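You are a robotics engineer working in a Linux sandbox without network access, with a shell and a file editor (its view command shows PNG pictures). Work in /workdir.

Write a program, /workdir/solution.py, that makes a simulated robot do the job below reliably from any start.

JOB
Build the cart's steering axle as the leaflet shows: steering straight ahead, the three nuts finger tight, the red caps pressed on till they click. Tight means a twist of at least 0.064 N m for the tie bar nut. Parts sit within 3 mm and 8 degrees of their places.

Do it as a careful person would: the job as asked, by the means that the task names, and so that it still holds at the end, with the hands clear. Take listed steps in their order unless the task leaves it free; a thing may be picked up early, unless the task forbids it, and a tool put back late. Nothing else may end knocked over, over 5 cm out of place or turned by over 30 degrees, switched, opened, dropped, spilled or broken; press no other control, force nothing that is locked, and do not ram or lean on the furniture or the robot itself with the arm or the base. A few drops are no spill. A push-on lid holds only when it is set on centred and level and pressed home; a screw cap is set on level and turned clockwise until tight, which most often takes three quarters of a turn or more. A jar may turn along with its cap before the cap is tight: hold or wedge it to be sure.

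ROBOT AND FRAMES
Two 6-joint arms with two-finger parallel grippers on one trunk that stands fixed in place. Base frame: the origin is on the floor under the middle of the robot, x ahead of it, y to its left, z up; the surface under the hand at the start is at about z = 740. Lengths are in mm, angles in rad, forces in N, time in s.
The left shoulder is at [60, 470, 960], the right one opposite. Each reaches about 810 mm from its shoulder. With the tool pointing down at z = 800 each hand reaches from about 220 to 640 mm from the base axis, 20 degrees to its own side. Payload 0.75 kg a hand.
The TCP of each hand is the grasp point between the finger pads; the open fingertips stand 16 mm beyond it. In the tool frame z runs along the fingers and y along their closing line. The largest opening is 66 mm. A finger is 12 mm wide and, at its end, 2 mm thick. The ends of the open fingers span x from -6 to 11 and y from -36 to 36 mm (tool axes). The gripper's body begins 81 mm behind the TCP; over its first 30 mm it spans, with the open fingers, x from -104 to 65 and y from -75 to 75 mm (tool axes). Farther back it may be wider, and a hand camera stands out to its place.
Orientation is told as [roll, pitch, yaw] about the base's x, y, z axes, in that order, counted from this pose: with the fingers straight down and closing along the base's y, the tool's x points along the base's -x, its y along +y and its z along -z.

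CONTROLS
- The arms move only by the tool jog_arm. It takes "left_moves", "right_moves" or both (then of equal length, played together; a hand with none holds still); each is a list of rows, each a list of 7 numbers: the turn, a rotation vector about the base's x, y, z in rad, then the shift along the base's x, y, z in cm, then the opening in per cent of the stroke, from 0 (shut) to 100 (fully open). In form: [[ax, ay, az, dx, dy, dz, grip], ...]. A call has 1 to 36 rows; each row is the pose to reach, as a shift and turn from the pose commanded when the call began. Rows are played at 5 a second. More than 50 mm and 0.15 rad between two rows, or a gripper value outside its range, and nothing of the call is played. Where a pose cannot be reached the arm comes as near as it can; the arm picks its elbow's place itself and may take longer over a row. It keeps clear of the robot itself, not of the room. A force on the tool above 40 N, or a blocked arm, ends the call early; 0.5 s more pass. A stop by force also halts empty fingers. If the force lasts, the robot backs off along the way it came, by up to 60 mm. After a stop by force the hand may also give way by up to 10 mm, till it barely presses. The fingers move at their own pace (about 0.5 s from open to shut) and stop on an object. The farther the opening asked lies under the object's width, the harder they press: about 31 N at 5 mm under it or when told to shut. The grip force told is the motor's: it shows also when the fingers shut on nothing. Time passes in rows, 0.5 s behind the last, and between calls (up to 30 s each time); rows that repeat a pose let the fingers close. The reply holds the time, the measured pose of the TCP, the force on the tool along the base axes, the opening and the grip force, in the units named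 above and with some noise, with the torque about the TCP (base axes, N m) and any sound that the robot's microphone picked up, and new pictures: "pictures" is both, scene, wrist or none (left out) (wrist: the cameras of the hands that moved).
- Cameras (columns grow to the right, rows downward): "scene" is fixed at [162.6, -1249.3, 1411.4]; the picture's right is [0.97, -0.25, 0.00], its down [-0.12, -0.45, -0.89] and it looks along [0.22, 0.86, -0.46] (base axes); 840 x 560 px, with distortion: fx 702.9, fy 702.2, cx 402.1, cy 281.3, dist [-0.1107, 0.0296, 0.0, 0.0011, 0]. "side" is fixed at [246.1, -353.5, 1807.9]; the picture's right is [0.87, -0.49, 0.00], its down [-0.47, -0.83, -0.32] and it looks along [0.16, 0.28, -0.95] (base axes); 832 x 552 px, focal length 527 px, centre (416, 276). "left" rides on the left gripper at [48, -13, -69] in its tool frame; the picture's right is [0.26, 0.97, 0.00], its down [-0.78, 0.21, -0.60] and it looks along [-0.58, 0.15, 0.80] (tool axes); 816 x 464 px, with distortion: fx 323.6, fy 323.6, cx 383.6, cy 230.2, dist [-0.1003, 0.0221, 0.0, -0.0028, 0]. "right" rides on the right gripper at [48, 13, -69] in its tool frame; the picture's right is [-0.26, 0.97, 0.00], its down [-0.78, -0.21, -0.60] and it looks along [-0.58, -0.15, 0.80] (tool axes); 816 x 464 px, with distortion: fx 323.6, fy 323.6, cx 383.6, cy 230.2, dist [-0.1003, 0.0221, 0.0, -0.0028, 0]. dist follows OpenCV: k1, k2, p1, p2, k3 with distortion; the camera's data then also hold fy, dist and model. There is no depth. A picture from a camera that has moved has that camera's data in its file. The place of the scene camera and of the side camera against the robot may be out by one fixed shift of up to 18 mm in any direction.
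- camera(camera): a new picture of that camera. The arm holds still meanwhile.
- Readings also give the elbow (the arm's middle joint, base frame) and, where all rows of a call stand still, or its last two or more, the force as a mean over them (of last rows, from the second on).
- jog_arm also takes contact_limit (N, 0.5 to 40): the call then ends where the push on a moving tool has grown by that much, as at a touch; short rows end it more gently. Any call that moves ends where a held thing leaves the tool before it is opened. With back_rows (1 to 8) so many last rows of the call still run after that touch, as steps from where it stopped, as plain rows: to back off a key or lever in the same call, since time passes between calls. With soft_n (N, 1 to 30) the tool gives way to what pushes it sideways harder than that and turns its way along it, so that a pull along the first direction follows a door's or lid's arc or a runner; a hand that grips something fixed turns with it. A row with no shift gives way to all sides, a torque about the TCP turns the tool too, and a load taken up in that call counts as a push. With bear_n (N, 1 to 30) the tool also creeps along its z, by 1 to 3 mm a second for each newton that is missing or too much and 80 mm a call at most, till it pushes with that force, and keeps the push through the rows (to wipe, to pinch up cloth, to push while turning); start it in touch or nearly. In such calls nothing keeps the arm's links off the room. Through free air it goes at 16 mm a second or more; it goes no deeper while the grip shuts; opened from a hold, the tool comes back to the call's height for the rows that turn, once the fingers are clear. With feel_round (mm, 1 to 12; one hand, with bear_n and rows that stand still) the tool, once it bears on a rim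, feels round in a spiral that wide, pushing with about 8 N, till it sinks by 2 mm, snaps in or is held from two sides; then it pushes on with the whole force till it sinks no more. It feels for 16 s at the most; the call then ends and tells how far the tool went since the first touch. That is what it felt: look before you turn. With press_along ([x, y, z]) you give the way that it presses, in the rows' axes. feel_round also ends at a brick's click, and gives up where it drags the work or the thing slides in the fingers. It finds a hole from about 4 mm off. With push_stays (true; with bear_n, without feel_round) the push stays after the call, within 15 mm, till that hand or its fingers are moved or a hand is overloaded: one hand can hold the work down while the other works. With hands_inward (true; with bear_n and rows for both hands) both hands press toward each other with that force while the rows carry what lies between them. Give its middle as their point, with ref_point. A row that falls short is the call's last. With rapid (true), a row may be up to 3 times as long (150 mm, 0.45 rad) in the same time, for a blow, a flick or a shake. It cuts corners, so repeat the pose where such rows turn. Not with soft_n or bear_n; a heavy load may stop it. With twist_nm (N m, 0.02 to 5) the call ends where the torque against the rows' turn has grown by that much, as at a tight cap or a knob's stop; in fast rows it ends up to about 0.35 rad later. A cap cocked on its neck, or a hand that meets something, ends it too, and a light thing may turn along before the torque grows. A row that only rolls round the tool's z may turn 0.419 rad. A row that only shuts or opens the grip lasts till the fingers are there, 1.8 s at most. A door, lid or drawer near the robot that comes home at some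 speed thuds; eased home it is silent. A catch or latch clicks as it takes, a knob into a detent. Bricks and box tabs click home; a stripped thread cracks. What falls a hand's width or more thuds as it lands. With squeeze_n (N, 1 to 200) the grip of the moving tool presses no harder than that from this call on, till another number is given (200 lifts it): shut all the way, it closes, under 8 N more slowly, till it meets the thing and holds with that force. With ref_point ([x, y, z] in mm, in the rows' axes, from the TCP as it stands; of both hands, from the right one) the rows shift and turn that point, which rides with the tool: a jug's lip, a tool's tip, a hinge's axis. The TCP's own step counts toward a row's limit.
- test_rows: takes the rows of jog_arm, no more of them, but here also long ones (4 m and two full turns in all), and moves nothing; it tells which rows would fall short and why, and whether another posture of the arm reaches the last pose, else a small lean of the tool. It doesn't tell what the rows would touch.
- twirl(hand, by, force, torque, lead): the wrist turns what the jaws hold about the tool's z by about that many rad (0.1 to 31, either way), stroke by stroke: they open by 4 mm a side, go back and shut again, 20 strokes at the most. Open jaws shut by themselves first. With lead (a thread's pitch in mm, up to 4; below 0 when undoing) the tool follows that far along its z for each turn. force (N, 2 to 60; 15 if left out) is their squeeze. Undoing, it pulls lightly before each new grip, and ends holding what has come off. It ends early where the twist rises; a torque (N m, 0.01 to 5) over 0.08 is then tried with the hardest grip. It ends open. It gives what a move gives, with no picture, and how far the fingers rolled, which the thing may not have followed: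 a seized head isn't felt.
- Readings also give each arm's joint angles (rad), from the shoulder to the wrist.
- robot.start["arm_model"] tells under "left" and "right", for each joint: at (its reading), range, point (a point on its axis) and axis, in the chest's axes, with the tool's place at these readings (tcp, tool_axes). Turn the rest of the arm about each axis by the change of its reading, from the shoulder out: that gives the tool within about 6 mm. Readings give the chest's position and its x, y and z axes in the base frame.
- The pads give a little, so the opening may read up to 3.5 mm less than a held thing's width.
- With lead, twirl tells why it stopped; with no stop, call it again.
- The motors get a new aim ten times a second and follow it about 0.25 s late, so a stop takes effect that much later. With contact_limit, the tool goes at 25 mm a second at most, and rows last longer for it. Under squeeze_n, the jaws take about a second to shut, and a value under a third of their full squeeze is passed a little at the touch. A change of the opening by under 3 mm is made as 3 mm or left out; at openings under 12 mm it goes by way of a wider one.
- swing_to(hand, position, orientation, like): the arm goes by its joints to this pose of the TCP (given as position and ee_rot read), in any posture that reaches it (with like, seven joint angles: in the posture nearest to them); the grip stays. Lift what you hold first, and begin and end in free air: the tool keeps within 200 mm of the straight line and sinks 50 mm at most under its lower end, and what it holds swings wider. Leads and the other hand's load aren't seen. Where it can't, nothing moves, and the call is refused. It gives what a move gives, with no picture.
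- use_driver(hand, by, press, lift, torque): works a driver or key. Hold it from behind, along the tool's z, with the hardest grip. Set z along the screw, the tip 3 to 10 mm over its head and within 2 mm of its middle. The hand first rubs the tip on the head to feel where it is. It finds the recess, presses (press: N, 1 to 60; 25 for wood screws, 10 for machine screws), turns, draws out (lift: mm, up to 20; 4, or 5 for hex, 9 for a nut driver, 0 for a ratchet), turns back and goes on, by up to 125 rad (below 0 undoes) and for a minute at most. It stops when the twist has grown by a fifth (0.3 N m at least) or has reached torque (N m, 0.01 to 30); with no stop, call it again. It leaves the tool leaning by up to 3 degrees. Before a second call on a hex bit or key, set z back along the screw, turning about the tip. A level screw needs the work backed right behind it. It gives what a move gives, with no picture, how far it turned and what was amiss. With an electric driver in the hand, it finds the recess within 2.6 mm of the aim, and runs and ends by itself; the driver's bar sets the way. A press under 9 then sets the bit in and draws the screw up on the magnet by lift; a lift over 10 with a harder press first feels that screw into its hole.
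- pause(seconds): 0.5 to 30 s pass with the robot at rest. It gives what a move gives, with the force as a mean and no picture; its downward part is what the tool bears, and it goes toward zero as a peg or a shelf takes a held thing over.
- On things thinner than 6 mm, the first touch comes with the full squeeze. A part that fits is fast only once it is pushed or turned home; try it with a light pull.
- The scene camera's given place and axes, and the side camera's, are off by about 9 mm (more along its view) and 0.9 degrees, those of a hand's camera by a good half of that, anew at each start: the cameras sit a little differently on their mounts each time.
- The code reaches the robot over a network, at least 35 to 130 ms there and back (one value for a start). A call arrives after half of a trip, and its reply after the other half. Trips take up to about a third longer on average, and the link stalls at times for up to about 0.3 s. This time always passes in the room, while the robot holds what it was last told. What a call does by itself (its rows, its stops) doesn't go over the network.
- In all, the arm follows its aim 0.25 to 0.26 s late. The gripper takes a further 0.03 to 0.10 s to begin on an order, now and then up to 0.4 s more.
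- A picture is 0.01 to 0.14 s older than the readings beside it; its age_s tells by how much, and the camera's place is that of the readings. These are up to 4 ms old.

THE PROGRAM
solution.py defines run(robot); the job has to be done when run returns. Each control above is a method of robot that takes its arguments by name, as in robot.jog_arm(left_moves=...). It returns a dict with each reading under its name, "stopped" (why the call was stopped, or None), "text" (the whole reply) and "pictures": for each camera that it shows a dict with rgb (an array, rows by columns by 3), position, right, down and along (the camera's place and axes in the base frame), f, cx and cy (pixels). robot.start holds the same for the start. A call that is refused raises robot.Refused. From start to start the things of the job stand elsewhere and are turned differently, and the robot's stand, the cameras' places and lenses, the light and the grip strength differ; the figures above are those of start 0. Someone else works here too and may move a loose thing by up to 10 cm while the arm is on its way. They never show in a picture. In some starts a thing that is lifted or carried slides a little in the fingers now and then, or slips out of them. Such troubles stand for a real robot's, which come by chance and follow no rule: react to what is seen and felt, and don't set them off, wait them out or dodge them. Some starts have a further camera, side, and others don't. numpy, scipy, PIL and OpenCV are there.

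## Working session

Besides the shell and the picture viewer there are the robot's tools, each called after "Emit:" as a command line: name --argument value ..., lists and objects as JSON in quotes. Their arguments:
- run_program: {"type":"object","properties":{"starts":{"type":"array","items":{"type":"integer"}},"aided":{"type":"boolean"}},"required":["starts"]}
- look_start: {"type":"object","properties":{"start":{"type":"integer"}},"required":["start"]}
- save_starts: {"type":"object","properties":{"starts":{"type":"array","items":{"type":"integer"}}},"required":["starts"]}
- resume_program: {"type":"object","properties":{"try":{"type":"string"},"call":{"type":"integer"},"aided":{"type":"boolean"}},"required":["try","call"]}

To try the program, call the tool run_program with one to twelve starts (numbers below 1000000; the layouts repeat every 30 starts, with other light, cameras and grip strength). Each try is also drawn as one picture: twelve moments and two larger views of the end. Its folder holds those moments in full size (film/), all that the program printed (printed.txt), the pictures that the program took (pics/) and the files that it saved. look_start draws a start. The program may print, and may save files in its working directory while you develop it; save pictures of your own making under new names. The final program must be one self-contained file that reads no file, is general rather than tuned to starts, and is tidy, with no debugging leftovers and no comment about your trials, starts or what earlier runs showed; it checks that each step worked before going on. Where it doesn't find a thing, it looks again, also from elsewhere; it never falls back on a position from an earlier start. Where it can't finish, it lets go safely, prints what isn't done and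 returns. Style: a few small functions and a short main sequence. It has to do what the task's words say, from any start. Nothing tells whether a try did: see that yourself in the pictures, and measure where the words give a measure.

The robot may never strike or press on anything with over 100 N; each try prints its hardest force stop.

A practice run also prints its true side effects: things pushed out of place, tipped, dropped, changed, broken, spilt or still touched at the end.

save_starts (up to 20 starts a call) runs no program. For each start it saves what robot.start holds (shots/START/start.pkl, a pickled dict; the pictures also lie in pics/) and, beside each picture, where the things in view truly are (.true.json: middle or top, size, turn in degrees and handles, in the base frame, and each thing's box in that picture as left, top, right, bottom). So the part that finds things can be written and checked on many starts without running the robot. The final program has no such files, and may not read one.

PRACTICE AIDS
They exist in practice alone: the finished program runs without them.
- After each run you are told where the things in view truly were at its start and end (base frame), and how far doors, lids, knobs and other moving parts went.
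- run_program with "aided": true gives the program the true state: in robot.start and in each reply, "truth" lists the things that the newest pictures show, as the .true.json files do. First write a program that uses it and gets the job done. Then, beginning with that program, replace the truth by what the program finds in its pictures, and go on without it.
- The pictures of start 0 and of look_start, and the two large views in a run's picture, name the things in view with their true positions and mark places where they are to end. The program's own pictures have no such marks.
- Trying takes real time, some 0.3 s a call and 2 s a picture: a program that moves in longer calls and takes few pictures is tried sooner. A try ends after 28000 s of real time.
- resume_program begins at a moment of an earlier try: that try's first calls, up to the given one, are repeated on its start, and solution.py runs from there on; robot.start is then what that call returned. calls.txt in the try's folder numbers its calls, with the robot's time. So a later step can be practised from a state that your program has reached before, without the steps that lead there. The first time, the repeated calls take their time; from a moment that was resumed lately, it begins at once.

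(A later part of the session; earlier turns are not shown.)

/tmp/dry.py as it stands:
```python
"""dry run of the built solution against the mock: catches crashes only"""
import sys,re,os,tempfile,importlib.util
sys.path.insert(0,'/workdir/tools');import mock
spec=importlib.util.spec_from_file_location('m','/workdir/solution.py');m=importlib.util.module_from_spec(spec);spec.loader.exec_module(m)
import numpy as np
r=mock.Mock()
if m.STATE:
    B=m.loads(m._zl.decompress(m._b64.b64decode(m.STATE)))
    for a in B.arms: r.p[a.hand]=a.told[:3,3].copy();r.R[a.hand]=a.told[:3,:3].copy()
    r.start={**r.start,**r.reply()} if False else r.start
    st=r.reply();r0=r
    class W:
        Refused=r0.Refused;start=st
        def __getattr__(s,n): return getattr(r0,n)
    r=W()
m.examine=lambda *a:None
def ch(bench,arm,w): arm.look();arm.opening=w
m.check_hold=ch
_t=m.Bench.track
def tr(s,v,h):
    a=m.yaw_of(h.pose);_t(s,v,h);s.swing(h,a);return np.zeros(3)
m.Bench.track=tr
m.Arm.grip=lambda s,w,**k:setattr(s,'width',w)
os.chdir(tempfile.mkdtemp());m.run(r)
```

```bash
cd /workdir && cat tools/x1.py tools/hooks.py tools/build.py tools/dry.py tools/ev.py tools/lib.py tools/x_survey.py
```

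```text
def cap_test(how):
    def method(bench, plan, seat):
        arm, part = plan.arm, plan.arm.load
        def tell(t): say(t, gap(goal, arm.carried) * [1, 1, 1, 57, 57, 57], arm.reply[arm.hand + '_force'], arm.opening)
        travel(bench, arm, shifted(plan.goal, Z * (seat.rise + 20)) @ inverse(arm.held))
        goal = line_up(bench, plan, seat, np.zeros(3))
        for h in (0, 2.5, 5):
            lower(arm, shifted(goal, Z * (seat.rise - h)), touch=True); tell(f'cap -{h}')
        if how < 2:
            for force in (5, 10, 15, 20, 25, 30):
                arm.press(force); tell(f'press {force}')
                if 'click' in arm.reply['text']: print(arm.reply['text']); break
        else:
            for force in (10, 25):
                arm.play([arm.command] * 15, bear_n=force); tell(f'bear {force}'); print(arm.reply['text'])
                if 'click' in arm.reply['text']: break
            arm.anchor()
        let_go(arm, plan.width, 40)
        check_seat(bench, part, seat, arm.look())
    return method

def run(robot):
    bench = resumed(robot)
    for y in PINS[::-1]:
        fit(bench, COLLAR, Seat(bench.beam, (0, y, BEAM_TOP), 50))
    links = [fit(bench, kind, Seat(bench.beam, (0, y, BEAM_TOP + 8), 42)) for kind, y in ((YOKE, 0), (RIGHT_KNUCKLE, -140), (LEFT_KNUCKLE, 140))]
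    for i, y in enumerate(PINS[::-1]):
        fit(bench, CAP, Seat(bench.beam, (0, y, BEAM_TOP + 40), 10), cap_test(i))
    for link in links:
        fit(bench, SPACER, Seat(link, (LEVER, 0, PLATE), STUD_TOP - PLATE))
    mark(bench, 'end')

# ================= development hooks =================
import pickle as _pk, io as _io, base64 as _b64, zlib as _zl, time as _tm, traceback as _tb
np.set_printoptions(precision=2, suppress=True, linewidth=200)
LOG = dict(views=[], calls=[], events=[])
CALLS = [CALL0]
class Counted:
    def __init__(s, r): s._r = r; s.start = r.start; s.Refused = r.Refused
    def __getattr__(s, n):
        f = getattr(s._r, n)
        def g(**k):
            o = f(**k); CALLS[0] += 1
            LOG['calls'].append((CALLS[0], n, k, {a: b for a, b in o.items() if a not in ('pictures',)}))
            if o.get('stopped') or any('out of reach' in a for a in o): say('CALL', n, o.get('stopped'), [a for a in o if 'out of reach' in a])
            for a in o:
                if not a.startswith(('left_', 'right_', 'left j', 'right j', 'chest', 'time_s', 'stopped', 'text', 'pictures')): say('KEY', a, o[a])
            return o
        return g
def say(*a): print(f'[{CALLS[0]}]', *a, flush=True)
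_look0 = Arm.look
def _look(s):
    v = _look0(s); v.call, v.hand = CALLS[0], s.hand; LOG['views'].append(v); return v
Arm.look = _look
KINDS = {k.name: k for k in list(globals().values()) if isinstance(k, Kind)}
def _new(name): return object.__new__(globals()[name])
class _P(_pk.Pickler):
    def __init__(s, f, light): super().__init__(f); s.light = light
    def persistent_id(s, o):
        if o is _new: return ('new',)
        if isinstance(o, Kind): return ('kind', o.name)
        if isinstance(o, Counted): return ('robot',)
        if isinstance(o, View): return ('view', {k: v for k, v in o.__dict__.items() if k not in ('rgb', 'smooth', 'signals', 'fingers')})
    def reducer_override(s, o):
        for c, drop in ((Arm, ('robot', 'reply')), (Part, ()), (Seat, ()), (Bench, ('views',))):
            if isinstance(o, c): return _new, (c.__name__,), {k: v for k, v in o.__dict__.items() if k not in drop}
        return NotImplemented
Part.seat = None
Arm.lead = -SAG
def dumps(o):
    f = _io.BytesIO(); _P(f, True).dump(o); return f.getvalue()
def loads(b, robot=None, folder=None):
    class U(_pk.Unpickler):
        def persistent_load(s, p):
            if p[0] == 'kind': return KINDS[p[1]]
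            if p[0] == 'robot': return robot
            if p[0] == 'new': return _new
            o = object.__new__(dict(view=View, arm=Arm, part=Part, bench=Bench)[p[0]]); o.__dict__.update(p[1])
            if p[0] == 'arm':
                o.robot, o.load = robot, None
                if robot: o.read(robot.start)
            if p[0] == 'bench':
                o.views = []; o.beam = Part(BEAM, np.eye(4)); o.lost = np.zeros(3)
                for a, i in zip(o.arms, o.load): a.load = None if i is None else o.parts[i]
            if p[0] == 'view':
                o.signals = {}; o.fingers = [(FINGERS[side], o.tool @ pose(Y * side * o.opening / 2)) for side in FINGERS]
                o.__class__ = LazyView; o.folder = folder
            return o
    o = U(_io.BytesIO(b)).load()
    if isinstance(o, Bench):
        o.views = []
        for a in o.arms:
            a.robot = robot
            if robot: a.read(robot.start)
    return o
class LazyView(View):
    def __getattr__(s, n):
        if n not in ('rgb', 'smooth'): raise AttributeError(n)
        s.rgb = cv2.imread(picfile(s.folder, s.call, s.hand))[..., ::-1].copy(); s.smooth = cv2.GaussianBlur(s.rgb, (0, 0), 0.9)
        return s.__dict__[n]
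def mark(bench, name):
    say('MARK', name); open(f'state_{CALLS[0]:04d}.pkl', 'wb').write(dumps(bench))
def event(*a): LOG['events'].append(dumps((CALLS[0], *a)))
def resumed(robot): return loads(_zl.decompress(_b64.b64decode(STATE)), robot)
_inner_run = run
def run(robot):
    try: _inner_run(Counted(robot))
    except BaseException: _tb.print_exc()
    finally: open('log.pkl', 'wb').write(dumps(LOG))
"""usage: build.py [limit_s] [extra.py] [state_file] | build.py final"""
import sys,glob,re,base64,zlib
src=''.join(open(f).read() for f in sorted(glob.glob('/workdir/src/*.py')))
a=sys.argv[1:]
if a[:1]==['final']:
    src='\n'.join(l for l in src.split('\n') if not l.rstrip().endswith('# dev'))
else:
    for f in a[1:]:
        if f.endswith('.py'): src+='\n'+open(f).read()
    st=[f for f in a if f.endswith('.pkl')]
    call=int(re.search(r'state_(\d+)',st[0]).group(1)) if st else 0
    src+=open('/workdir/tools/hooks.py').read().replace('CALL0',str(call))
    src+='STATE = %r\n'%(base64.b64encode(zlib.compress(open(st[0],'rb').read())) if st else None)
    src+=open('/workdir/tools/watchdog.txt').read().replace('LIMIT_S',a[0])
    print('resume at',call)
compile(src,'solution.py','exec');open('/workdir/solution.py','w').write(src)
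"""Dry run of the built solution against a mock with joint play and sag (no contact, no real pictures): catches crashes only."""
import sys,re,os,tempfile,importlib.util
sys.path.insert(0,'/workdir/tools');import mock
spec=importlib.util.spec_from_file_location('m','/workdir/solution.py');m=importlib.util.module_from_spec(spec);spec.loader.exec_module(m)
import numpy as np
B=m.loads(m._zl.decompress(m._b64.b64decode(m.STATE)));A={a.hand:a for a in B.arms}
class M(mock.Mock):
    def __init__(s):
        super().__init__();s.s0=s.start;s.c={h:a.command.copy() for h,a in A.items()};s.q={h:a.q.copy() for h,a in A.items()};s.sync()
    def sync(s):
        for h,a in A.items(): T=m.forward(s.q[h]);s.p[h]=T[:3,3]+a.mounted;s.R[h]=T[:3,:3]
    def jog_arm(s,left_moves=None,right_moves=None,pictures=None,**k):
        hs=[]
        for h,rows in(('left',left_moves),('right',right_moves)):
            if rows is None: continue
            a=np.array([[0]*7]+rows,float);assert 1<=len(rows)<=36;assert np.linalg.norm(np.diff(a[:,3:6],axis=0),axis=1).max()<=5.0001
            T=m.forward(s.c[h])
            for r in a[1:]:
                s.c[h]=m.backward(m.pose(T[:3,3]+r[3:6]*10,m.turn(r[:3])@T[:3,:3]));s.q[h]=np.clip(s.q[h],s.c[h]+m.SAG-m.FRICTION,s.c[h]+m.SAG+m.FRICTION)
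            s.g[h]=a[-1,6]*.66;hs.append(h)
        s.sync();return s.reply(hs if pictures else ())
r0=M()
class W:
    Refused=r0.Refused;start=r0.reply()
    def __getattr__(s,n): return getattr(r0,n)
m.examine=lambda *a:None
def ch(bench,arm,w): arm.look();arm.opening=w
m.check_hold=ch
_t=m.Bench.track
def tr(s,v,h):
    a=m.yaw_of(h.pose);_t(s,v,h);s.swing(h,a);return np.zeros(3)
m.Bench.track=tr
_c=m.check_seat
def cs(b,p,s,v):
    try: _c(b,p,s,v)
    except m.Trouble:
        p.seat=s
        if p not in b.parts: b.parts.append(p)
m.check_seat=cs
os.chdir(tempfile.mkdtemp());m.run(W())
"""ev.py RUN TAG[,TAG] [first last] [-k kind] [-e]: overlays of logged events"""
exec(open('/workdir/tools/lib.py').read())
a=sys.argv[1:];ev='-e' in a;kd=a[a.index('-k')+1] if '-k' in a else '';n=int(a[a.index('-n')+1]) if '-n' in a else 200
lo,hi=(int(a[2]),int(a[3])) if len(a)>3 and a[2].isdigit() else (0,1e9)
ims=[]
for r in a[0].split(','):
  for e in getlog(r)['events']:
    if e[1] in a[1].split(',') and lo<=e[0]<=hi and kd in e[2].name:
        _,tag,kind,T,views,parts,i=e;scene=[(JIG,np.eye(4))]+[(p.kind.solids,p.pose) for j,p in enumerate(parts) if j!=i]
        for v in views:
            im=overlay(v,kind,T,scene,r=kind.radius*(1.8 if kind.turns>1 else 1.1),n=n if kind.turns>1 else 2*n);cv2.putText(im,f'{r[-2:]} {e[0]} {tag}',(2,12),0,.4,(255,255,255));ims.append(im)
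            if ev:
                P=Patch(v,carry(T,kind.middle),kind.radius*1.8,scene);x=P.channels.transpose(1,2,0).clip(0,255).astype('uint8')[...,::-1]
                y=np.repeat(((P.evidence(kind.colour)+1)*127).astype('uint8')[...,None],3,2);ims.append(cv2.resize(np.vstack([x,y]),(len(im)//2,len(im))))
tile(ims)
import glob,pickle,sys,time,os
for _f in sorted(glob.glob('/workdir/src/*.py')): exec(compile(open(_f).read(),_f,'exec'))
np.set_printoptions(precision=2,suppress=True,linewidth=200)
def draw(v,Es,s=1,gamma=.6):
    im=cv2.resize((255*(v.rgb[...,::-1]/255.)**gamma).astype('uint8'),None,fx=s,fy=s,interpolation=cv2.INTER_CUBIC)
    for (own,n,pl,f),T in Es:
      for a,b,k in zip(v.pixels(carry(T,own)),v.distort(pl),f):
        a=tuple(((a+.5)*s-.5).round().astype(int))
        if k: cv2.line(im,a,tuple(((b+.5)*s-.5).round().astype(int)),(0,0,255))
        cv2.circle(im,a,0 if s<3 else 1,(0,255,0) if k else (255,0,255),-1)
    return im[::-1,::-1].copy()
def tile(ims,path='/workdir/v/a.png',width=1700):
    rows=[[]]
    for i in ims:
        if rows[-1] and sum(a.shape[1] for a in rows[-1])+i.shape[1]>width: rows.append([])
        rows[-1].append(i)
    W=max(sum(i.shape[1] for i in r) for r in rows);out=[]
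    for r in rows:
        H=max(i.shape[0] for i in r);a=np.hstack([np.pad(i,((0,H-len(i)),(0,0),(0,0))) for i in r]);out.append(np.pad(a,((0,2),(0,W-a.shape[1]),(0,0))))
    cv2.imwrite(path,np.vstack(out))
def dataset(run,hand,tags=('view',)):
    d=pickle.load(open(f'/workdir/runs/{run}/log.pkl','rb'))
    class R: start={**d['log'][0],'arm_model':d['model']}
    arm=Arm(R,hand);V=[]
    for e in d['log']:
        if e['hand']==hand and e['tag'] in tags and 'img' in e:
            arm.read({**e,'pictures':{hand:{**e['cam'],'rgb':cv2.imread(f'/workdir/runs/{run}/'+e['img'])[...,::-1]}}});V.append(arm.look())
    return arm,V
RUNS=['006_start0','007_start13','007_start22','007_start34','007_start47']
import json
def truth(n):
    th={}
    for f in sorted(glob.glob(f'/workdir/shots/{n%30}/pics/*.true.json')):
        for t in json.load(open(f))['things']: th[t['name'],tuple(t['centre'])]=t
    o=np.array([t['centre'] for t in th.values() if t['name']=='steering tie bar'][0])-[151,0,16]
    return [{**t,'p':np.array(t['centre'])-o} for t in th.values()]
def calibrated(run):
    E=pickle.load(open('/workdir/v/errs.pkl','rb'));out=[]
    for hand in('left','right'):
        arm,V=dataset(run,hand);arm.errors=E[run,hand]
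        for v in V: arm.place_view(v)
        out+=V
    return out
def sees(v,p,m=15): return bool(v.inside(v.pixels(p),m)) and np.isinf(cast(v.eye,unit(p+np.array([[0,0,0],[12,0,0],[-12,0,0],[0,12,0],[0,-12,0]])-v.eye),v.fingers)[0]).all()
def crop(v,p,r=20,n=120):
    u=v.pixels(p);k=r*323/carry(inverse(v.camera),p)[2]/n*2
    M=np.array([[-k,0,u[0]+k*n/2],[0,-k,u[1]+k*n/2]])
    return cv2.warpAffine((v.rgb*v.balance()).clip(0,255).astype('uint8')[...,::-1],M,(n,n),flags=cv2.INTER_CUBIC|cv2.WARP_INVERSE_MAP)
def sweep(V,P,n=12,q=50):
    mid=P.reshape(-1,3).mean(0);st=[]
    for v in sorted(V,key=lambda v:norm(v.eye-mid)):
        u=v.pixels(P);ok=v.inside(u)&(norm(v.flat(P),axis=-1)<1.8)
        if ok.mean()<.15: continue
        s=P[::4,::4];free=np.isinf(cast(v.eye,unit(s.reshape(-1,3)-v.eye),v.fingers)[0]).reshape(s.shape[:2])
        ok&=cv2.resize(cv2.erode(free.astype('uint8'),np.ones((3,3))),P.shape[1::-1],interpolation=0)>0
        if ok.mean()<.15: continue
        st.append(np.where(ok[...,None],v.sample(v.rgb,u)*v.balance(),np.nan).astype('f4'))
        if len(st)>=n: break
    st=np.sort(np.array(st),0);k=(np.isfinite(st).sum(0,keepdims=True)-1).clip(0)*q//100
    return np.nan_to_num(np.take_along_axis(st,k,0)[0]).clip(0,255).astype('uint8')[...,::-1].copy()
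def top(V,x0,x1,y0,y1,z,s,T=np.eye(4),tick=20,gamma=1,**k):
    A,B=np.meshgrid(np.arange(x1,x0,-1/s),np.arange(y1,y0,-1/s),indexing='ij')
    im=(255*(sweep(V,carry(T,np.stack([A,B,0*A+z],-1)),**k)/255.)**gamma).astype('uint8')
    for x in range(-(-x0//tick)*tick,x1,tick): cv2.line(im,(0,int((x1-x)*s)),(8,int((x1-x)*s)),(0,255,0));cv2.putText(im,str(x),(9,int((x1-x)*s)+4),0,.35,(255,0,0))
    for y in range(-(-y0//tick)*tick,y1,tick): cv2.line(im,(int((y1-y)*s),0),(int((y1-y)*s),8),(0,255,0));cv2.putText(im,str(y),(int((y1-y)*s)-10,18),0,.35,(255,0,0))
    return im
def overlay(v,kind,T,scene,r=None,n=240,reach=2.5):
    p=carry(T,kind.middle);u=v.pixels(p);k=(r or kind.radius*1.4)*323/carry(inverse(v.camera),p)[2]/n*2
    M=np.array([[-k,0,u[0]+k*n/2],[0,-k,u[1]+k*n/2]])
    im=cv2.warpAffine((255*((v.rgb*v.balance()).clip(0,255)/255)**.7).astype('uint8')[...,::-1],M,(n,n),flags=cv2.INTER_CUBIC|cv2.WARP_INVERSE_MAP)
    own,nn,pl,f=v.edges(kind.solids,T,scene+[(kind.solids,T)],reach);to=lambda a:tuple(((M[:,2]-a)/k).round().astype(int))
    for a,b,g in zip(v.pixels(carry(T,own)),v.distort(pl),f):
        if g: cv2.line(im,to(a),to(b),(0,0,255))
        cv2.circle(im,to(a),0,(0,255,0) if g else (255,0,255),-1)
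    return im
def run(robot): pass
exec(open('/workdir/tools/hooks.py').read().replace('CALL0','0'))
def folder(r): return glob.glob(f'/workdir/runs/{r}*')[0]
def getlog(r):
    f=folder(r);L=loads(open(f+'/log.pkl','rb').read(),None,f);L['events']=[loads(e,None,f) for e in L['events']];return L
def getstate(r,n=None):
    f=folder(r);return loads(open(f+f'/state_{n:04d}.pkl' if n else sorted(glob.glob(f+'/state_*'))[0],'rb').read(),None,f)
def surveyed(r): return [e[2] for e in getlog(r)['events'] if e[1]=='survey'][0]
_PF={}
def picfile(f,call,hand):
    if f not in _PF:
        L=loads(open(f+'/log.pkl','rb').read(),None,f);cs=[c[0] for c in L['calls'] if c[1]=='camera' or 'pictures' in c[2]]
        fs=[p for p in sorted(glob.glob(f+'/pics/*.png'),key=lambda p:int(os.path.basename(p).split('_')[0])) if 'left' in p or 'right' in p]
        _PF[f]=dict(zip(cs[::-1],fs[::-1]))
    return _PF[f].get(call,f+f'/pics/000_{hand}.png')
def joints_log(r,hand,a,b):
    L=getlog(r);arm=[x for x in getstate(r).arms if x.hand==hand][0];out=[]
    for n,name,k,o in L['calls']:
        arm.read(o);out.append((n,k,arm.q.copy(),arm.tool(),o))
    return arm,[x for x in out if a<=x[0]<=b]
def commands_log(r,hand):
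    arm,J=joints_log(r,hand,0,1e9);cmd=forward([a for a in getstate(r).arms if a.hand==hand][0].command);out=[]
    for n,k,q,T,o in J:
        if hand+'_moves' in k:
            C=backward(np.array([pose(cmd[:3,3]+np.array(r[3:6])*10,turn(r[:3])@cmd[:3,:3]) for r in k[hand+'_moves']]));cmd=forward(C[-1])
            if o['stopped']: cmd=forward(q)
            out.append((n,C,q,T,o))
    return arm,out
def run(robot):
    bench = Bench([Arm(robot, 'right'), Arm(robot, 'left')])
    for arm in bench.arms:
        calibrate(bench, arm); say(arm.hand, arm.errors * np.r_[1,1,1,[1e3]*6,[1]*6,[1e3]*3])
    park(bench, bench.arms[1])
    event('survey', bench.views)
    mark(bench, 'surveyed')
```

Emit:
resume_program --try "008_start0" --call 34

```text
start 0: the program ran to its end; ended at 680 s after 326 calls; force stops 1, the hardest at 41 N; side effects: none; picture: runs/014_start0/film.png
truly, at the start (base frame, mm): left steering knuckle middle [553.0, 240.0, 768.0], turned 54.0 degrees; right steering knuckle middle [601.0, -301.0, 768.0], turned 23.0 degrees; steering yoke middle [551.0, -456.0, 768.0], turned 80.0 degrees; steering tie bar middle [581.0, -50.0, 768.0], turned -90.0 degrees; thrust collar middle [397.0, 170.0, 756.0], turned 20.0 degrees; link spacer middle [361.0, 127.0, 757.0], turned -2.0 degrees; tie bar washer middle [385.0, -282.0, 762.0], turned -90.0 degrees; thrust collar middle [304.0, 253.0, 756.0], turned 137.0 degrees; link spacer middle [392.0, 262.0, 757.0], turned 93.0 degrees; tie bar washer middle [385.0, -334.0, 762.0], turned -90.0 degrees; thrust collar middle [315.0, 322.0, 756.0], turned -114.0 degrees; link spacer middle [433.0, 384.0, 748.0], turned 178.0 degrees; tie bar washer middle [385.0, -386.0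, 762.0], turned -90.0 degrees; drawbar pin middle [286.0, -177.0, 762.0], turned -132.0 degrees; tie bar nut middle [410.0, -542.0, 744.0], turned 70.0 degrees; kingpin cap middle [527.0, 36.0, 759.0], turned -104.0 degrees
truly, at the end (base frame, mm): left steering knuckle middle [467.0, 118.0, 800.0], turned -90.0 degrees; right steering knuckle middle [468.0, -215.0, 800.0], turned -86.0 degrees; steering yoke middle [426.0, -50.0, 801.0], turned -89.0 degrees; steering tie bar middle [581.0, -50.0, 768.0], turned -90.0 degrees; thrust collar middle [428.0, 90.0, 781.0], turned 20.0 degrees; link spacer middle [508.0, -48.0, 795.0], turned -22.0 degrees; tie bar washer middle [385.0, -282.0, 762.0], turned -90.0 degrees; thrust collar middle [428.0, -50.0, 781.0], turned 176.0 degrees; link spacer middle [508.0, -185.0, 794.0], turned 27.0 degrees; tie bar washer middle [385.0, -334.0, 762.0], turned -90.0 degrees; thrust collar middle [428.0, -190.0, 781.0], turned -171.0 degrees; link spacer middle [508.0, 90.0, 794.0], turned 165.0 degrees; tie bar washer middle [385.0, -386.0, 762.0], turned -90.0 degrees; drawbar pin middle [286.0, -177.0, 762.0], turned -132.0 degrees; tie bar nut middle [410.0, -542.0, 744.0], turned 70.0 degrees; kingpin cap middle [428.0, -190.0, 825.0], turned -143.0 degrees
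14.6 [-0.01  0.05 -0.01] [ 0.01  0.13 -0.02]
[334] track right knuckle 0.57 [-0.83  0.26  0.04] 3.7
[335] KEY stops so far 1, the hardest at 41 N
[336] KEY stops so far 1, the hardest at 41 N
[337] KEY stops so far 1, the hardest at 41 N
[338] KEY stops so far 1, the hardest at 41 N
[338] lined up [ 0.   -0.25] [-1.33 -0.63 28.66 -0.01  0.18 -0.32]
[339] KEY stops so far 1, the hardest at 41 N
[339] threading [ 0.86  1.49 19.54  0.28 -0.16  0.19] rise 26.3 [-2.4, 0.3, 1.8]
[340] KEY stops so far 1, the hardest at 41 N
[340] down [0. 0.] [ 0.5   4.47  4.93  0.5  -0.29  0.52] [0.1, 0.6, 1.5]
[341] KEY stops so far 1, the hardest at 41 N
[341] down [0. 0.] [ 0.46  4.28  0.03  0.5  -0.28  0.65] [-1.9, -0.3, 4.4]
[342] KEY stops so far 1, the hardest at 41 N
[343] KEY stops so far 1, the hardest at 41 N
[344] KEY stops so far 1, the hardest at 41 N
[344] track right knuckle 0.54 [-0.42  0.31 -0.29] 3.9
[344] seat spacer 0.51 0.55 [-0.   -0.27  1.51]
[344] MARK spacer
[345] KEY stops so far 1, the hardest at 41 N
[346] KEY stops so far 1, the hardest at 41 N
[347] KEY stops so far 1, the hardest at 41 N
[347] examine spacer 0.37 [  5.79 433.94  -4.44] moved [ 0.57  0.27 -0.09] tilt 90
[347] plan left 6.8 True [ 80.   140.26  36.7 ] tilt 37
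[348] KEY stops so far 1, the hardest at 41 N
[349] KEY stops so far 1, the hardest at 41 N
[350] KEY stops so far 1, the hardest at 41 N
[350] at grasp [-0.32  0.51 -0.13  0.02  0.23  0.06]
[351] KEY stops so far 1, the hardest at 41 N
[351] gripped [ 0.07  0.5  -0.22  0.02  0.24 -0.06] 15.0 of 15.6
[352] KEY stops so far 1, the hardest at 41 N
[352] in hand 0.63 15.0 [ 1.15  0.3  -0.57] [-0.01 -0.33 -0.1 ]
[353] KEY stops so far 1, the hardest at 41 N
[354] KEY stops so far 1, the hardest at 41 N
[354] in hand 0.65 15.0 [-0.87  0.12 -0.03] [0.02 0.21 0.12]
[354] track left knuckle 0.55 [-0.38  0.73  0.2 ] -0.7
[355] KEY stops so far 1, the hardest at 41 N
[355] lined up [0. 0.] [-0.14 -0.18 28.91 -0.32  0.12 -0.06]
[356] KEY stops so far 1, the hardest at 41 N
[356] threading [ 1.14  0.35 19.03 -0.06 -0.35  0.05] rise 26.3 [-1.8, 1.9, 0.8]
[357] KEY stops so far 1, the hardest at 41 N
[357] down [0. 0.] [ 0.28  0.36  2.45 -0.07 -0.23 -0.06] [-3.9, 1.3, 1.8]
[358] KEY stops so far 1, the hardest at 41 N
[359] KEY stops so far 1, the hardest at 41 N
[360] KEY stops so far 1, the hardest at 41 N
[360] track left knuckle 0.59 [0.17 1.05 0.58] -0.2
[360] seat spacer 0.1 0.55 [-0.17  0.07  0.8 ]
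[360] MARK end
real s 987 cpu s 37
```

```bash
cd /workdir && grep -v "KEY stops" runs/014_start0/printed.txt | cut -c1-260
```

```text
[34] MARK thrust collar
[36] examine thrust collar -0.98 [-104.98  393.78    3.9 ] moved [ 8.22 22.31  0.04] tilt 0
Trying again: the thrust collar is not where it was seen.
[38] examine thrust collar 0.89 [-31.11 219.85   4.04] moved [ 0.23 -0.35  0.15] tilt 0
[38] plan left 0.0 True [ -0.  140.   24.7] tilt 0
[41] at grasp [-0.25  0.29  0.9   0.08  0.07 -0.04]
[42] gripped [-0.44  0.78  0.31  0.15  0.06  0.36] 23.4 of 24.6
[43] in hand 0.51 23.4 [0.74 0.03 0.16] [ 0.08  0.21 -0.01]
[45] in hand 0.7 23.4 [ 0.31 -0.04  0.11] [ 0.02  0.08 -0.01]
[45] track beam 0.64 [ 0.16 -0.03  0.  ] 0.0
[47] lined up [0. 0.] [ 0.23 -0.1  53.24 -0.04 -0.04  0.06]
[48] threading [-0.37  0.75 43.12  0.11  0.38  0.13] rise 50 [0.8, -0.6, 1.8]
[49] down [0. 0.] [-0.3   0.62 29.06  0.08 -0.15 -0.12] [0.4, -0.3, 1.9]
[50] down [0. 0.] [-0.29  0.36 13.64  0.16 -0.02  0.3 ] [0.7, 0.2, 1.1]
[51] down [0. 0.] [-0.16  0.28  0.1   0.05  0.09  0.22] [-0.1, 0.6, 5.3]
[54] track beam 0.61 [ 0.39 -0.28 -0.25] 0.0
[54] seat thrust collar 0.19 0.79 [-0.11  0.08 -0.77]
[54] MARK thrust collar
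[56] examine thrust collar 0.91 [-123.95  302.72    3.89] moved [ 0.19  0.4  -0.44] tilt 5
[56] plan left 1.3 True [ 0.   0.  24.7] tilt 15
[60] at grasp [-0.47  1.25 -0.83  0.42  0.12  0.07]
[61] gripped [ 0.25  0.02 -1.06  0.12  0.07  0.03] 24.1 of 24.6
[62] in hand 0.51 24.1 [-0.67  0.3   0.07] [ 0.14  0.84 -0.17]
[64] in hand 0.38 24.1 [-0.06 -0.1   0.17] [ 0.06 -1.25 -0.05]
[64] track beam 0.78 [-0.01  0.23  0.57] 0.0
[68] lined up [0. 0.] [ 1.22 -1.54 55.54 -0.55 -0.29 -0.04]
[69] threading [ 0.55 -0.07 42.2  -0.38 -0.48 -0.11] rise 50 [3.7, -6.5, 3.1]
[70] down [0. 0.] [ 0.42 -0.1  32.19 -0.36 -0.4  -0.08] [0.7, -1.6, 2.2]
[71] down [0. 0.] [ 0.39 -0.31 20.02 -0.64 -0.17  0.02] [0.0, 1.4, 0.9]
[72] down [0. 0.] [ 0.54 -0.25  9.67 -0.79 -0.49 -0.03] [0.8, -1.0, 1.5]
[73] down [0. 0.] [ 0.15 -0.03  1.06 -0.45 -0.28 -0.05] [-2.3, 3.9, 1.5]
[76] track beam 0.7 [-0.26  0.31  0.62] 0.0
[76] seat thrust collar 0.13 0.68 [-0.01  0.04 -0.55]
[76] MARK thrust collar
[80] examine thrust collar 0.86 [-25.3  365.1    3.65] moved [ 0.5   0.   -0.28] tilt 0
[80] plan left 2.0 False [-72.   40.   -0.1] tilt 0
[83] at grasp [-0.28  0.72  0.45  0.14  0.29  0.02]
[84] gripped [ 1.31 -0.08  0.67  0.11 -0.19  0.12] 23.1 of 24.6
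[85] in hand 0.69 23.1 [-0.26  0.15  0.08] [0.04 0.87 0.05]
[88] set down [ 1.8  -0.36 -0.51 -0.2  -0.34  0.32]
[91] examine thrust collar 0.9 [-70.1   39.87   4.06] moved [ 0.23 -0.36 -0.03] tilt 0
[94] examine thrust collar 0.9 [-70.7   39.37   4.  ] moved [-0.6  -0.5  -0.06] tilt 0
[94] plan right 0.0 True [   0.  -140.    24.7] tilt 0
[97] at grasp [-1.47  0.11 -1.37 -0.09  0.08 -0.15]
[98] gripped [-0.8   1.02 -1.57  0.17 -0.06 -0.14] 23.0 of 24.6
[99] in hand 0.81 23.0 [-0.1  -0.01 -0.64] [ 0.01 -1.91  0.01]
[101] in hand 0.89 23.0 [0.33 0.08 0.15] [-0.01  0.62 -0.02]
[101] track beam 0.61 [-0.25 -0.38 -0.  ] 0.0
[105] lined up [0. 0.] [ 0.93 -0.76 52.16 -0.27  0.1  -0.08]
[106] threading [ 3.37  1.6  49.5   0.58 -0.9  -0.13] rise 50 [-0.7, -1.1, 16.0]
[108] in hand 0.47 23.0 [ 0.34 -0.03 -0.27] [ 0.01 -0.02 -0.01]
[108] track beam 0.64 [-0.13 -0.32  0.16] 0.0
[110] lined up [0. 0.] [-0.01 -0.06 53.44  0.09 -0.08 -0.29]
[111] threading [-0.49 -0.13 43.44  0.07 -0.1  -0.12] rise 50 [0.4, -0.5, 3.3]
[112] down [0. 0.] [-0.48 -0.13 29.03  0.13 -0.27  0.08] [3.7, 1.1, 2.7]
[113] down [0. 0.] [-0.64 -0.15 13.72  0.16 -0.24  0.22] [1.6, 1.2, 1.1]
[114] down [0. 0.] [-0.83  0.06  0.94 -0.14 -0.   -0.31] [-3.8, -2.9, 6.3]
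[117] track beam 0.48 [-0.1  -0.2   0.26] 0.0
[117] seat thrust collar 0.43 0.79 [-0.15 -0.29 -0.91]
[117] MARK yoke
[119] examine yoke 0.78 [ 121.42 -405.98   15.52] moved [-2.81  0.08 -0.32] tilt 0
[119] plan right 0.4 True [ 0.  -0.  32.7] tilt 0
[122] at grasp [ 0.21  0.17 -0.44 -0.01  0.03 -0.22]
[123] gripped [ 0.2   0.17 -0.65  0.1   0.   -0.22] 21.6 of 21.6
[124] in hand 0.74 21.6 [ 0.14 -0.12 -0.33] [ 0.37 -0.08  0.13]
[127] in hand 0.74 21.6 [-2.26  0.02  0.16] [-0.18  0.4  -0.  ]
[127] track beam 0.69 [-0.13 -0.59 -0.37] 0.0
[131] lined up [0. 0.] [ 0.49 -0.03 47.06  0.12 -0.06  0.01]
[132] threading [-0.91  0.3  37.55  0.4  -0.19  0.21] rise 42 [1.6, 1.0, -2.6]
[134] in hand 0.75 21.6 [ 0.24  0.01 -0.08] [ 0.06 -0.84 -0.03]
[134] track beam 0.66 [-0.49 -1.19 -0.39] 0.0
[136] lined up [ 1.   -0.25] [ 0.57 -0.19 44.04 -0.17  0.14 -0.02]
[137] threading [-0.27  1.82 35.52  0.06  0.07  0.15] rise 42 [0.5, -0.6, -1.7]
[138] down [0. 0.] [-0.39  1.58 23.42  0.18 -0.05  0.01] [-2.8, -1.9, 1.3]
[139] down [0. 0.] [-0.28  1.82 10.43  0.09 -0.03 -0.1 ] [-2.7, -1.8, -0.5]
[140] down [0. 0.] [ 0.21  1.78  1.03  0.2  -0.14 -0.04] [-1.1, -1.0, -0.1]
[143] track yoke 0.65 [-0.38  0.    0.02] -0.4
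[143] seat yoke 0.73 0.76 [ 0.16 -0.05  0.23]
[143] MARK right knuckle
[145] examine right knuckle 0.67 [ 172.37 -249.18   15.61] moved [-0.07 -0.46 -0.44] tilt 0
[145] plan right 1.5 True [   0.  -140.    32.7] tilt 0
[148] at grasp [-0.44  0.14  0.11  0.01  0.38 -0.04]
[149] gripped [-0.45 -0.34 -0.48  0.03  0.16  0.1 ] 21.1 of 21.6
[150] in hand 0.67 21.1 [-0.26  0.13 -0.02] [-0.24 -0.01 -0.05]
[152] in hand 0.68 21.1 [ 1.48 -0.22 -0.61] [1.47 0.25 0.75]
[152] track beam 0.58 [-0.8  -0.3  -0.21] 0.0
[154] lined up [0. 0.] [-0.77 -0.08 43.74 -0.25  0.24 -0.03]
[155] threading [ 1.31  1.09 37.71  0.29 -0.35 -0.2 ] rise 42 [0.8, 0.8, -0.7]
[157] in hand 0.66 21.1 [-0.14  0.2   0.49] [-0.32 -0.03 -0.26]
[157] track beam 0.59 [ 0.04  0.16 -0.13] 0.0
[158] lined up [-0.5 -0.5] [-0.01 -0.03 45.79  0.14 -0.18  0.  ]
[159] threading [ 0.83  0.47 36.43  0.36 -0.48 -0.16] rise 42 [2.0, 0.9, 0.0]
[160] down [0. 0.] [ 0.7   0.16 22.09  0.22 -0.27 -0.21] [0.0, 0.9, -0.3]
[161] down [0. 0.] [ 0.35  0.01  9.29  0.36 -0.28 -0.08] [1.7, 1.3, 1.2]
[162] down [0. 0.] [ 0.43 -0.26  1.36  0.11 -0.17 -0.05] [-0.8, 1.0, 2.3]
[165] track right knuckle 0.53 [-0.33 -0.15  0.18] 0.8
[165] seat right knuckle 0.73 0.6 [-0.25 -0.19 -0.31]
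[165] MARK left knuckle
[168] examine left knuckle 0.79 [123.51 290.78  15.95] moved [ 0.57 -0.35 -0.03] tilt 0
[168] plan left 1.6 True [ -0.  140.   32.7] tilt 0
[171] at grasp [-0.97 -0.58 -0.85 -0.16  0.16  0.13]
[172] gripped [-1.47 -0.27 -1.55 -0.12  0.27  0.12] 21.1 of 21.6
[173] in hand 0.68 21.1 [ 0.5   0.31 -0.24] [-0.4  -0.9  -0.24]
[175] in hand 0.59 21.1 [-0.67 -0.09 -0.07] [-0.41  0.22 -0.19]
[175] track beam 0.62 [-0.24 -0.79 -0.16] 0.0
[179] lined up [0. 0.] [-0.74  0.44 43.38  0.37  0.2  -0.04]
[180] threading [ 1.17  1.19 36.74 -0.23 -0.22 -0.04] rise 42 [4.4, -3.9, -0.4]
[181] down [0. 0.] [ 1.38  0.8  26.24 -0.13 -0.18 -0.05] [-1.1, 1.2, -0.3]
[182] down [0. 0.] [ 1.43  0.49 16.74  0.1   0.01 -0.03] [-1.7, 3.6, 1.7]
[183] down [0. 0.] [ 1.43  0.55  6.33  0.08  0.04 -0.1 ] [-1.8, 3.8, 1.8]
[184] down [0. 0.] [ 1.21  0.63  3.33  0.08  0.04 -0.12] [-1.6, 2.3, 0.5]
[185] down [0. 0.] [ 1.21  0.63  3.03  0.08  0.04 -0.12] [-2.6, 1.8, 0.5]
[186] down [0.03 0.  ] [1.62 1.11 1.25 1.64 0.31 0.16] [-7.4, 7.0, -2.1]
[189] track left knuckle 0.56 [-0.03 -0.17  0.25] 0.2
[189] seat left knuckle 0.74 0.61 [ 0.46 -0.06 -0.23]
[189] MARK red cap
[191] examine red cap 0.93 [ -0.67 295.89   6.68] moved [ 0.22 -0.21 -0.02] tilt 0
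[191] plan left 0.0 True [ -0.  140.   64.7] tilt 0
[194] at grasp [-0.15  1.44 -0.04  0.39  0.16  0.16]
[195] gripped [ 0.27  1.6  -0.11  0.48 -0.02  0.27] 20.7 of 22.0
[196] in hand 0.77 20.7 [-0.34  0.2  -0.17] [-0.08  0.28 -0.04]
[198] in hand 0.74 20.7 [-0.25  0.09  0.27] [-0.05  0.28 -0.02]
[198] track beam 0.54 [ 0.28 -0.21  0.79] 0.0
[202] lined up [0. 0.] [-0.57 -1.7  14.96 -0.15 -0.02  0.01]
[203] cap -0 [ 0.2   1.1   9.4   0.17  0.08 -0.02] [0.8, -0.3, 1.2] 20.7
[204] cap -2.5 [ 0.41  0.94  7.49  0.04 -0.03 -0.04] [0.7, -1.2, 1.8] 20.7
[205] cap -5 [ 0.58  0.22  5.09  0.04 -0.03 -0.05] [1.3, -1.4, 1.8] 20.7
[206] press 5 [ 0.52  0.59  1.96 -0.04  0.06 -0.08] [3.6, -3.3, 3.1] 20.7
[207] press 10 [ 0.7   0.19  0.56 -0.05  0.06 -0.09] [2.3, -2.2, 13.5] 20.7
[208] KEY heard snap
[208] press 15 [ 0.9   0.39 -0.54 -0.04  0.07 -0.21] [2.9, -2.7, 18.8] 20.7
[209] press 20 [ 1.02  0.5  -2.75 -0.21 -0.08 -0.3 ] [4.4, -4.6, 23.5] 20.5
[210] press 25 [ 0.58  0.73 -4.85 -0.13  0.   -0.37] [3.3, -3.4, 29.8] 20.4
[211] CALL jog_arm stopped in row 4 (left hand): the force on the tool passed its limit at 41 N (the readings are from after the stop); the commanded pose is now the measured one []
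[211] press 30 [ 0.27  0.68 -4.67 -0.29  0.01 -0.44] [-2.7, 1.7, 1.3] 20.4
[214] track beam 0.61 [0.21 0.28 1.15] 0.0
[214] seat red cap 0.48 0.95 [ 0.28 -0.03 -0.15]
[214] MARK red cap
[216] examine red cap 0.89 [ 74.93 171.37   6.54] moved [ 0.15  0.25 -0.14] tilt 0
[216] plan left 1.4 True [ 0.  -0.  64.7] tilt 22
[219] at grasp [-1.87  0.8   0.04 -0.23  0.07 -0.42]
[222] gripped [-0.57  0.72 -1.61 -0.54 -0.41  0.26] 20.8 of 22.0
[223] in hand 0.7 20.8 [-0.62 -0.09  0.4 ] [0.02 0.26 0.01]
[225] in hand 0.58 20.8 [-0.26 -0.01  0.35] [-0.01  0.53  0.03]
[225] track beam 0.67 [-0.57  0.07 -0.66] 0.0
[229] lined up [0. 0.] [ 0.34 -0.18 12.81 -0.09  0.04  0.13]
[230] cap -0 [-1.55 -1.29 13.02 -0.08 -0.08 -0.23] [-1.9, 2.3, 0.2] 20.8
[231] cap -2.5 [-1.54 -1.44 11.63  0.07 -0.1  -0.29] [-0.3, 0.4, 0.7] 20.8
[232] cap -5 [-0.97 -1.78 10.52 -0.02 -0.16 -0.42] [-0.2, 2.1, 1.9] 20.8
[233] press 5 [ 0.44  0.17  8.71  0.17 -0.22 -0.59] [1.1, -0.8, 3.8] 20.8
[234] press 10 [ 0.14  1.48  6.8   0.48 -0.15 -0.71] [0.0, -1.2, 8.9] 20.8
[235] press 15 [ 0.03  1.69  4.61  0.58 -0.21 -0.79] [4.8, -6.9, 13.8] 20.7
[236] press 20 [ 0.04  1.67  3.92  0.55 -0.28 -0.83] [7.1, -9.3, 16.9] 20.7
[237] press 25 [-0.26  2.38  0.33  0.91 -0.3  -0.98] [7.5, -12.6, 18.8] 20.7
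[238] press 30 [-1.25  4.22 -4.05  1.38 -0.31 -1.16] [4.4, -5.0, 28.4] 20.3
[241] track beam 0.63 [-0.4  -0.06  0.17] 0.0
[241] seat red cap 0.84 0.84 [0.54 0.24 1.25]
[241] MARK red cap
[243] examine red cap 0.92 [98.84 86.36  6.77] moved [-0.12  0.37 -0.05] tilt 0
[243] plan left 3.0 False [-100.   80.   -0.] tilt 15
[246] at grasp [ 0.94  0.68 -2.43  0.31  0.29  0.35]
[249] gripped [-1.72 -1.27 -2.51  0.54  0.98 -0.2 ] 20.7 of 22.0
[250] in hand 0.51 20.7 [ 0.48 -0.06  0.33] [ 0.01  0.05 -0.01]
[253] set down [ 1.28  1.62 -0.31  0.04  0.3   0.18]
[256] examine red cap 0.9 [-98.27  80.69   6.95] moved [ 0.33 -0.48 -0.05] tilt 0
[259] examine red cap 0.86 [-98.76  80.74   6.98] moved [-0.49  0.05  0.02] tilt 0
[259] plan right 0.1 True [   0.  -140.    64.7] tilt 0
[262] at grasp [ 0.05  2.25  0.35  0.26 -0.16 -0.11]
[265] gripped [ 2.1   2.03  1.42 -0.2   0.1   0.06] 20.9 of 22.0
[266] in hand 0.9 20.9 [-0.3   0.16  0.03] [-0.05  0.06  0.11]
[268] in hand 0.89 20.9 [ 0.36  0.07 -0.09] [-0.06  0.    0.04]
[268] track beam 0.57 [-0.79 -0.38  0.13] 0.0
[272] lined up [0. 0.] [-0.56  0.32 12.54 -0.13  0.3  -0.04]
[273] cap -0 [ 0.65  0.01  9.99  0.28 -0.17  0.06] [0.9, 0.8, 1.5] 20.9
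[274] cap -2.5 [-0.16  0.22  7.51  0.1   0.13  0.17] [-2.6, -0.4, 2.2] 20.9
[275] cap -5 [ 0.28  0.5   4.9   0.22 -0.07  0.2 ] [0.5, -0.2, 1.7] 20.9
[276] KEY heard snap
[276] bear 10 [ 0.4   0.66 -0.01  0.26 -0.27  0.23] [-2.8, -1.2, 10.9] 20.8
time_s: 529.6
left_position: [308.1, 462.0, 960.1]
left_ee_rot: [-0.052, -0.021, 0.042]
left_force: [0.0, -0.5, -0.1]
left_mean force: [0.67, -0.1, -0.23]
left_torque: [0.02, -0.03, 0.01]
left_opening: 28.7
left_gripper_force: 0.0
left_joint angles: [-0.009, -0.321, 0.0, 2.244, 0.056, 1.196, 0.01]
left_elbow: [22.0, 470.1, 1262.9]
right_position: [433.2, -187.1, 839.5]
right_ee_rot: [0.036, 0.004, 0.677]
right_force: [-2.8, -1.2, 10.9]
right_mean force: [-3.25, -2.07, 10.42]
right_torque: [-0.1, 0.18, -0.01]
right_opening: 20.8
right_gripper_force: 31.6
right_joint angles: [0.634, 0.548, 0.0, 1.531, 0.042, 1.07, -0.065]
right_elbow: [227.0, -346.9, 1185.0]
right joints allow a turn about the tool's z of: [2.967, -2.967]
chest position: [-0.3, -0.1, 960.0]
chest axes: [[1.0, 0.0, 0.0002], [0.0, 1.0, 0.0], [-0.0002, 0.0, 1.0]]
heard: snap
stops so far: 1, the hardest at 41 N
[277] bear 25 [ 3.69  3.29 -5.9   1.01 -1.2   0.25] [-6.4, -5.4, 28.0] 20.0
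time_s: 533.2
left_position: [308.1, 462.0, 960.1]
left_ee_rot: [-0.052, -0.021, 0.042]
left_force: [-0.1, -1.3, -0.2]
left_mean force: [0.6, -0.16, -0.12]
left_torque: [0.02, -0.05, 0.01]
left_opening: 28.7
left_gripper_force: 0.0
left_joint angles: [-0.009, -0.321, 0.0, 2.244, 0.056, 1.196, 0.01]
left_elbow: [22.0, 470.1, 1262.9]
right_position: [436.3, -184.9, 833.7]
right_ee_rot: [0.035, -0.017, 0.676]
right_force: [-6.4, -5.4, 28.0]
right_mean force: [-7.07, -5.28, 23.6]
right_torque: [-0.26, 0.38, -0.03]
right_opening: 20.0
right_gripper_force: 30.7
right_joint angles: [0.634, 0.557, 0.0, 1.538, 0.042, 1.033, -0.065]
right_elbow: [229.2, -346.1, 1183.1]
right joints allow a turn about the tool's z of: [3.142, -2.967]
chest position: [-0.6, -0.1, 960.0]
chest axes: [[1.0, 0.0, 0.0006], [0.0, 1.0, 0.0], [-0.0006, 0.0, 1.0]]
stops so far: 1, the hardest at 41 N
[280] track beam 0.48 [-0.16  0.34  0.69] 0.0
[280] seat red cap 0.51 0.97 [ 0.15  0.06 -0.13]
[280] MARK spacer
[282] examine spacer 0.71 [-67.9  176.73   5.07] moved [-0.9  -0.2  -0.07] tilt 0
[282] plan right 2.2 True [80.   -0.56 36.7 ] tilt 30
[285] at grasp [-0.51  0.56  0.04 -0.01 -0.03  0.26]
[286] gripped [-0.91  1.05  0.13  0.13  0.17  0.11] 14.6 of 15.6
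[287] in hand 0.68 14.6 [-0.97 -0.07 -0.41] [-0.03 -0.35  0.05]
[289] in hand 0.77 14.6 [0.59 0.2  0.1 ] [ 0.03 -0.51 -0.08]
[289] track yoke 0.43 [-0.57 -0.24  0.15] 0.1
[290] lined up [0. 0.] [ 0.49  0.12 29.87  0.08 -0.04 -0.31]
[291] threading [ 0.14  2.18 20.75  0.33 -0.25  0.23] rise 26.3 [-1.8, -2.3, 0.1]
[292] down [0. 0.] [-0.68  0.56  5.06  0.02  0.06 -0.23] [1.0, -0.3, 0.4]
[293] down [0. 0.] [-0.45  0.94 -0.63  0.1  -0.02 -0.25] [-1.9, -1.4, 4.1]
[296] track yoke 0.38 [-0.48 -0.11 -0.16] 1.3
[296] seat spacer 0.41 0.38 [-0.08  0.13  0.94]
[296] MARK spacer
[299] examine spacer 0.79 [-35.45 311.73   4.75] moved [ 0.45 -0.39 -0.36] tilt 0
[299] plan left 2.0 False [-100.   40.   -0.] tilt 0
[302] at grasp [-0.41 -0.28  0.99  0.02  0.14  0.04]
[303] gripped [-0.39 -0.09  0.2   0.18  0.17 -0.02] 14.8 of 15.6
[304] in hand 0.67 14.8 [ 1.05  0.03 -0.27] [-0.03  0.35 -0.  ]
[307] set down [ 3.23  0.45  0.01 -0.41 -0.43  0.18]
[310] examine spacer 0.67 [-96.76  40.02   5.03] moved [ 0.25 -0.98  0.  ] tilt 0
[313] examine spacer 0.81 [-96.86  39.68   4.97] moved [-0.1  -0.34 -0.06] tilt 0
[313] plan right 0.0 True [  79.99 -138.89   36.7 ] tilt 0
[316] at grasp [ 0.27 -1.6  -1.27 -0.4   0.19 -0.11]
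[317] gripped [ 0.65 -1.03 -1.71 -0.2   0.41  0.06] 14.6 of 15.6
[318] in hand 0.77 14.6 [-0.47 -0.09 -0.77] [0.   0.35 0.01]
[320] in hand 0.37 14.6 [0.54 0.19 0.05] [ 0.    0.07 -0.07]
[320] track right knuckle 0.56 [-0.65  0.34 -0.13] -0.0
[324] lined up [0. 0.] [ 1.24 -0.77 28.96 -0.18 -0.02 -0.23]
[325] threading [ 1.14  2.9  23.83  0.3  -0.35  0.21] rise 26.3 [-0.4, 0.7, 3.7]
[327] in hand 0.46 14.6 [ 0.07  0.19 -0.09] [ 0.02  0.23 -0.05]
[327] track right knuckle 0.54 [-2.03 -0.43 -0.19] 1.8
[331] lined up [ 0.   -0.25] [ 0.45 -0.04 29.19 -0.11  0.27  0.04]
[332] threading [ 2.68  2.65 24.    0.15 -0.51 -0.13] rise 26.3 [-2.7, 0.6, 7.3]
[334] in hand 0.46 14.6 [-0.01  0.05 -0.01] [ 0.01  0.13 -0.02]
[334] track right knuckle 0.57 [-0.83  0.26  0.04] 3.7
[338] lined up [ 0.   -0.25] [-1.33 -0.63 28.66 -0.01  0.18 -0.32]
[339] threading [ 0.86  1.49 19.54  0.28 -0.16  0.19] rise 26.3 [-2.4, 0.3, 1.8]
[340] down [0. 0.] [ 0.5   4.47  4.93  0.5  -0.29  0.52] [0.1, 0.6, 1.5]
[341] down [0. 0.] [ 0.46  4.28  0.03  0.5  -0.28  0.65] [-1.9, -0.3, 4.4]
[344] track right knuckle 0.54 [-0.42  0.31 -0.29] 3.9
[344] seat spacer 0.51 0.55 [-0.   -0.27  1.51]
[344] MARK spacer
[347] examine spacer 0.37 [  5.79 433.94  -4.44] moved [ 0.57  0.27 -0.09] tilt 90
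[347] plan left 6.8 True [ 80.   140.26  36.7 ] tilt 37
[350] at grasp [-0.32  0.51 -0.13  0.02  0.23  0.06]
[351] gripped [ 0.07  0.5  -0.22  0.02  0.24 -0.06] 15.0 of 15.6
[352] in hand 0.63 15.0 [ 1.15  0.3  -0.57] [-0.01 -0.33 -0.1 ]
[354] in hand 0.65 15.0 [-0.87  0.12 -0.03] [0.02 0.21 0.12]
[354] track left knuckle 0.55 [-0.38  0.73  0.2 ] -0.7
[355] lined up [0. 0.] [-0.14 -0.18 28.91 -0.32  0.12 -0.06]
[356] threading [ 1.14  0.35 19.03 -0.06 -0.35  0.05] rise 26.3 [-1.8, 1.9, 0.8]
[357] down [0. 0.] [ 0.28  0.36  2.45 -0.07 -0.23 -0.06] [-3.9, 1.3, 1.8]
[360] track left knuckle 0.59 [0.17 1.05 0.58] -0.2
[360] seat spacer 0.1 0.55 [-0.17  0.07  0.8 ]
[360] MARK end
real s 987 cpu s 37
```

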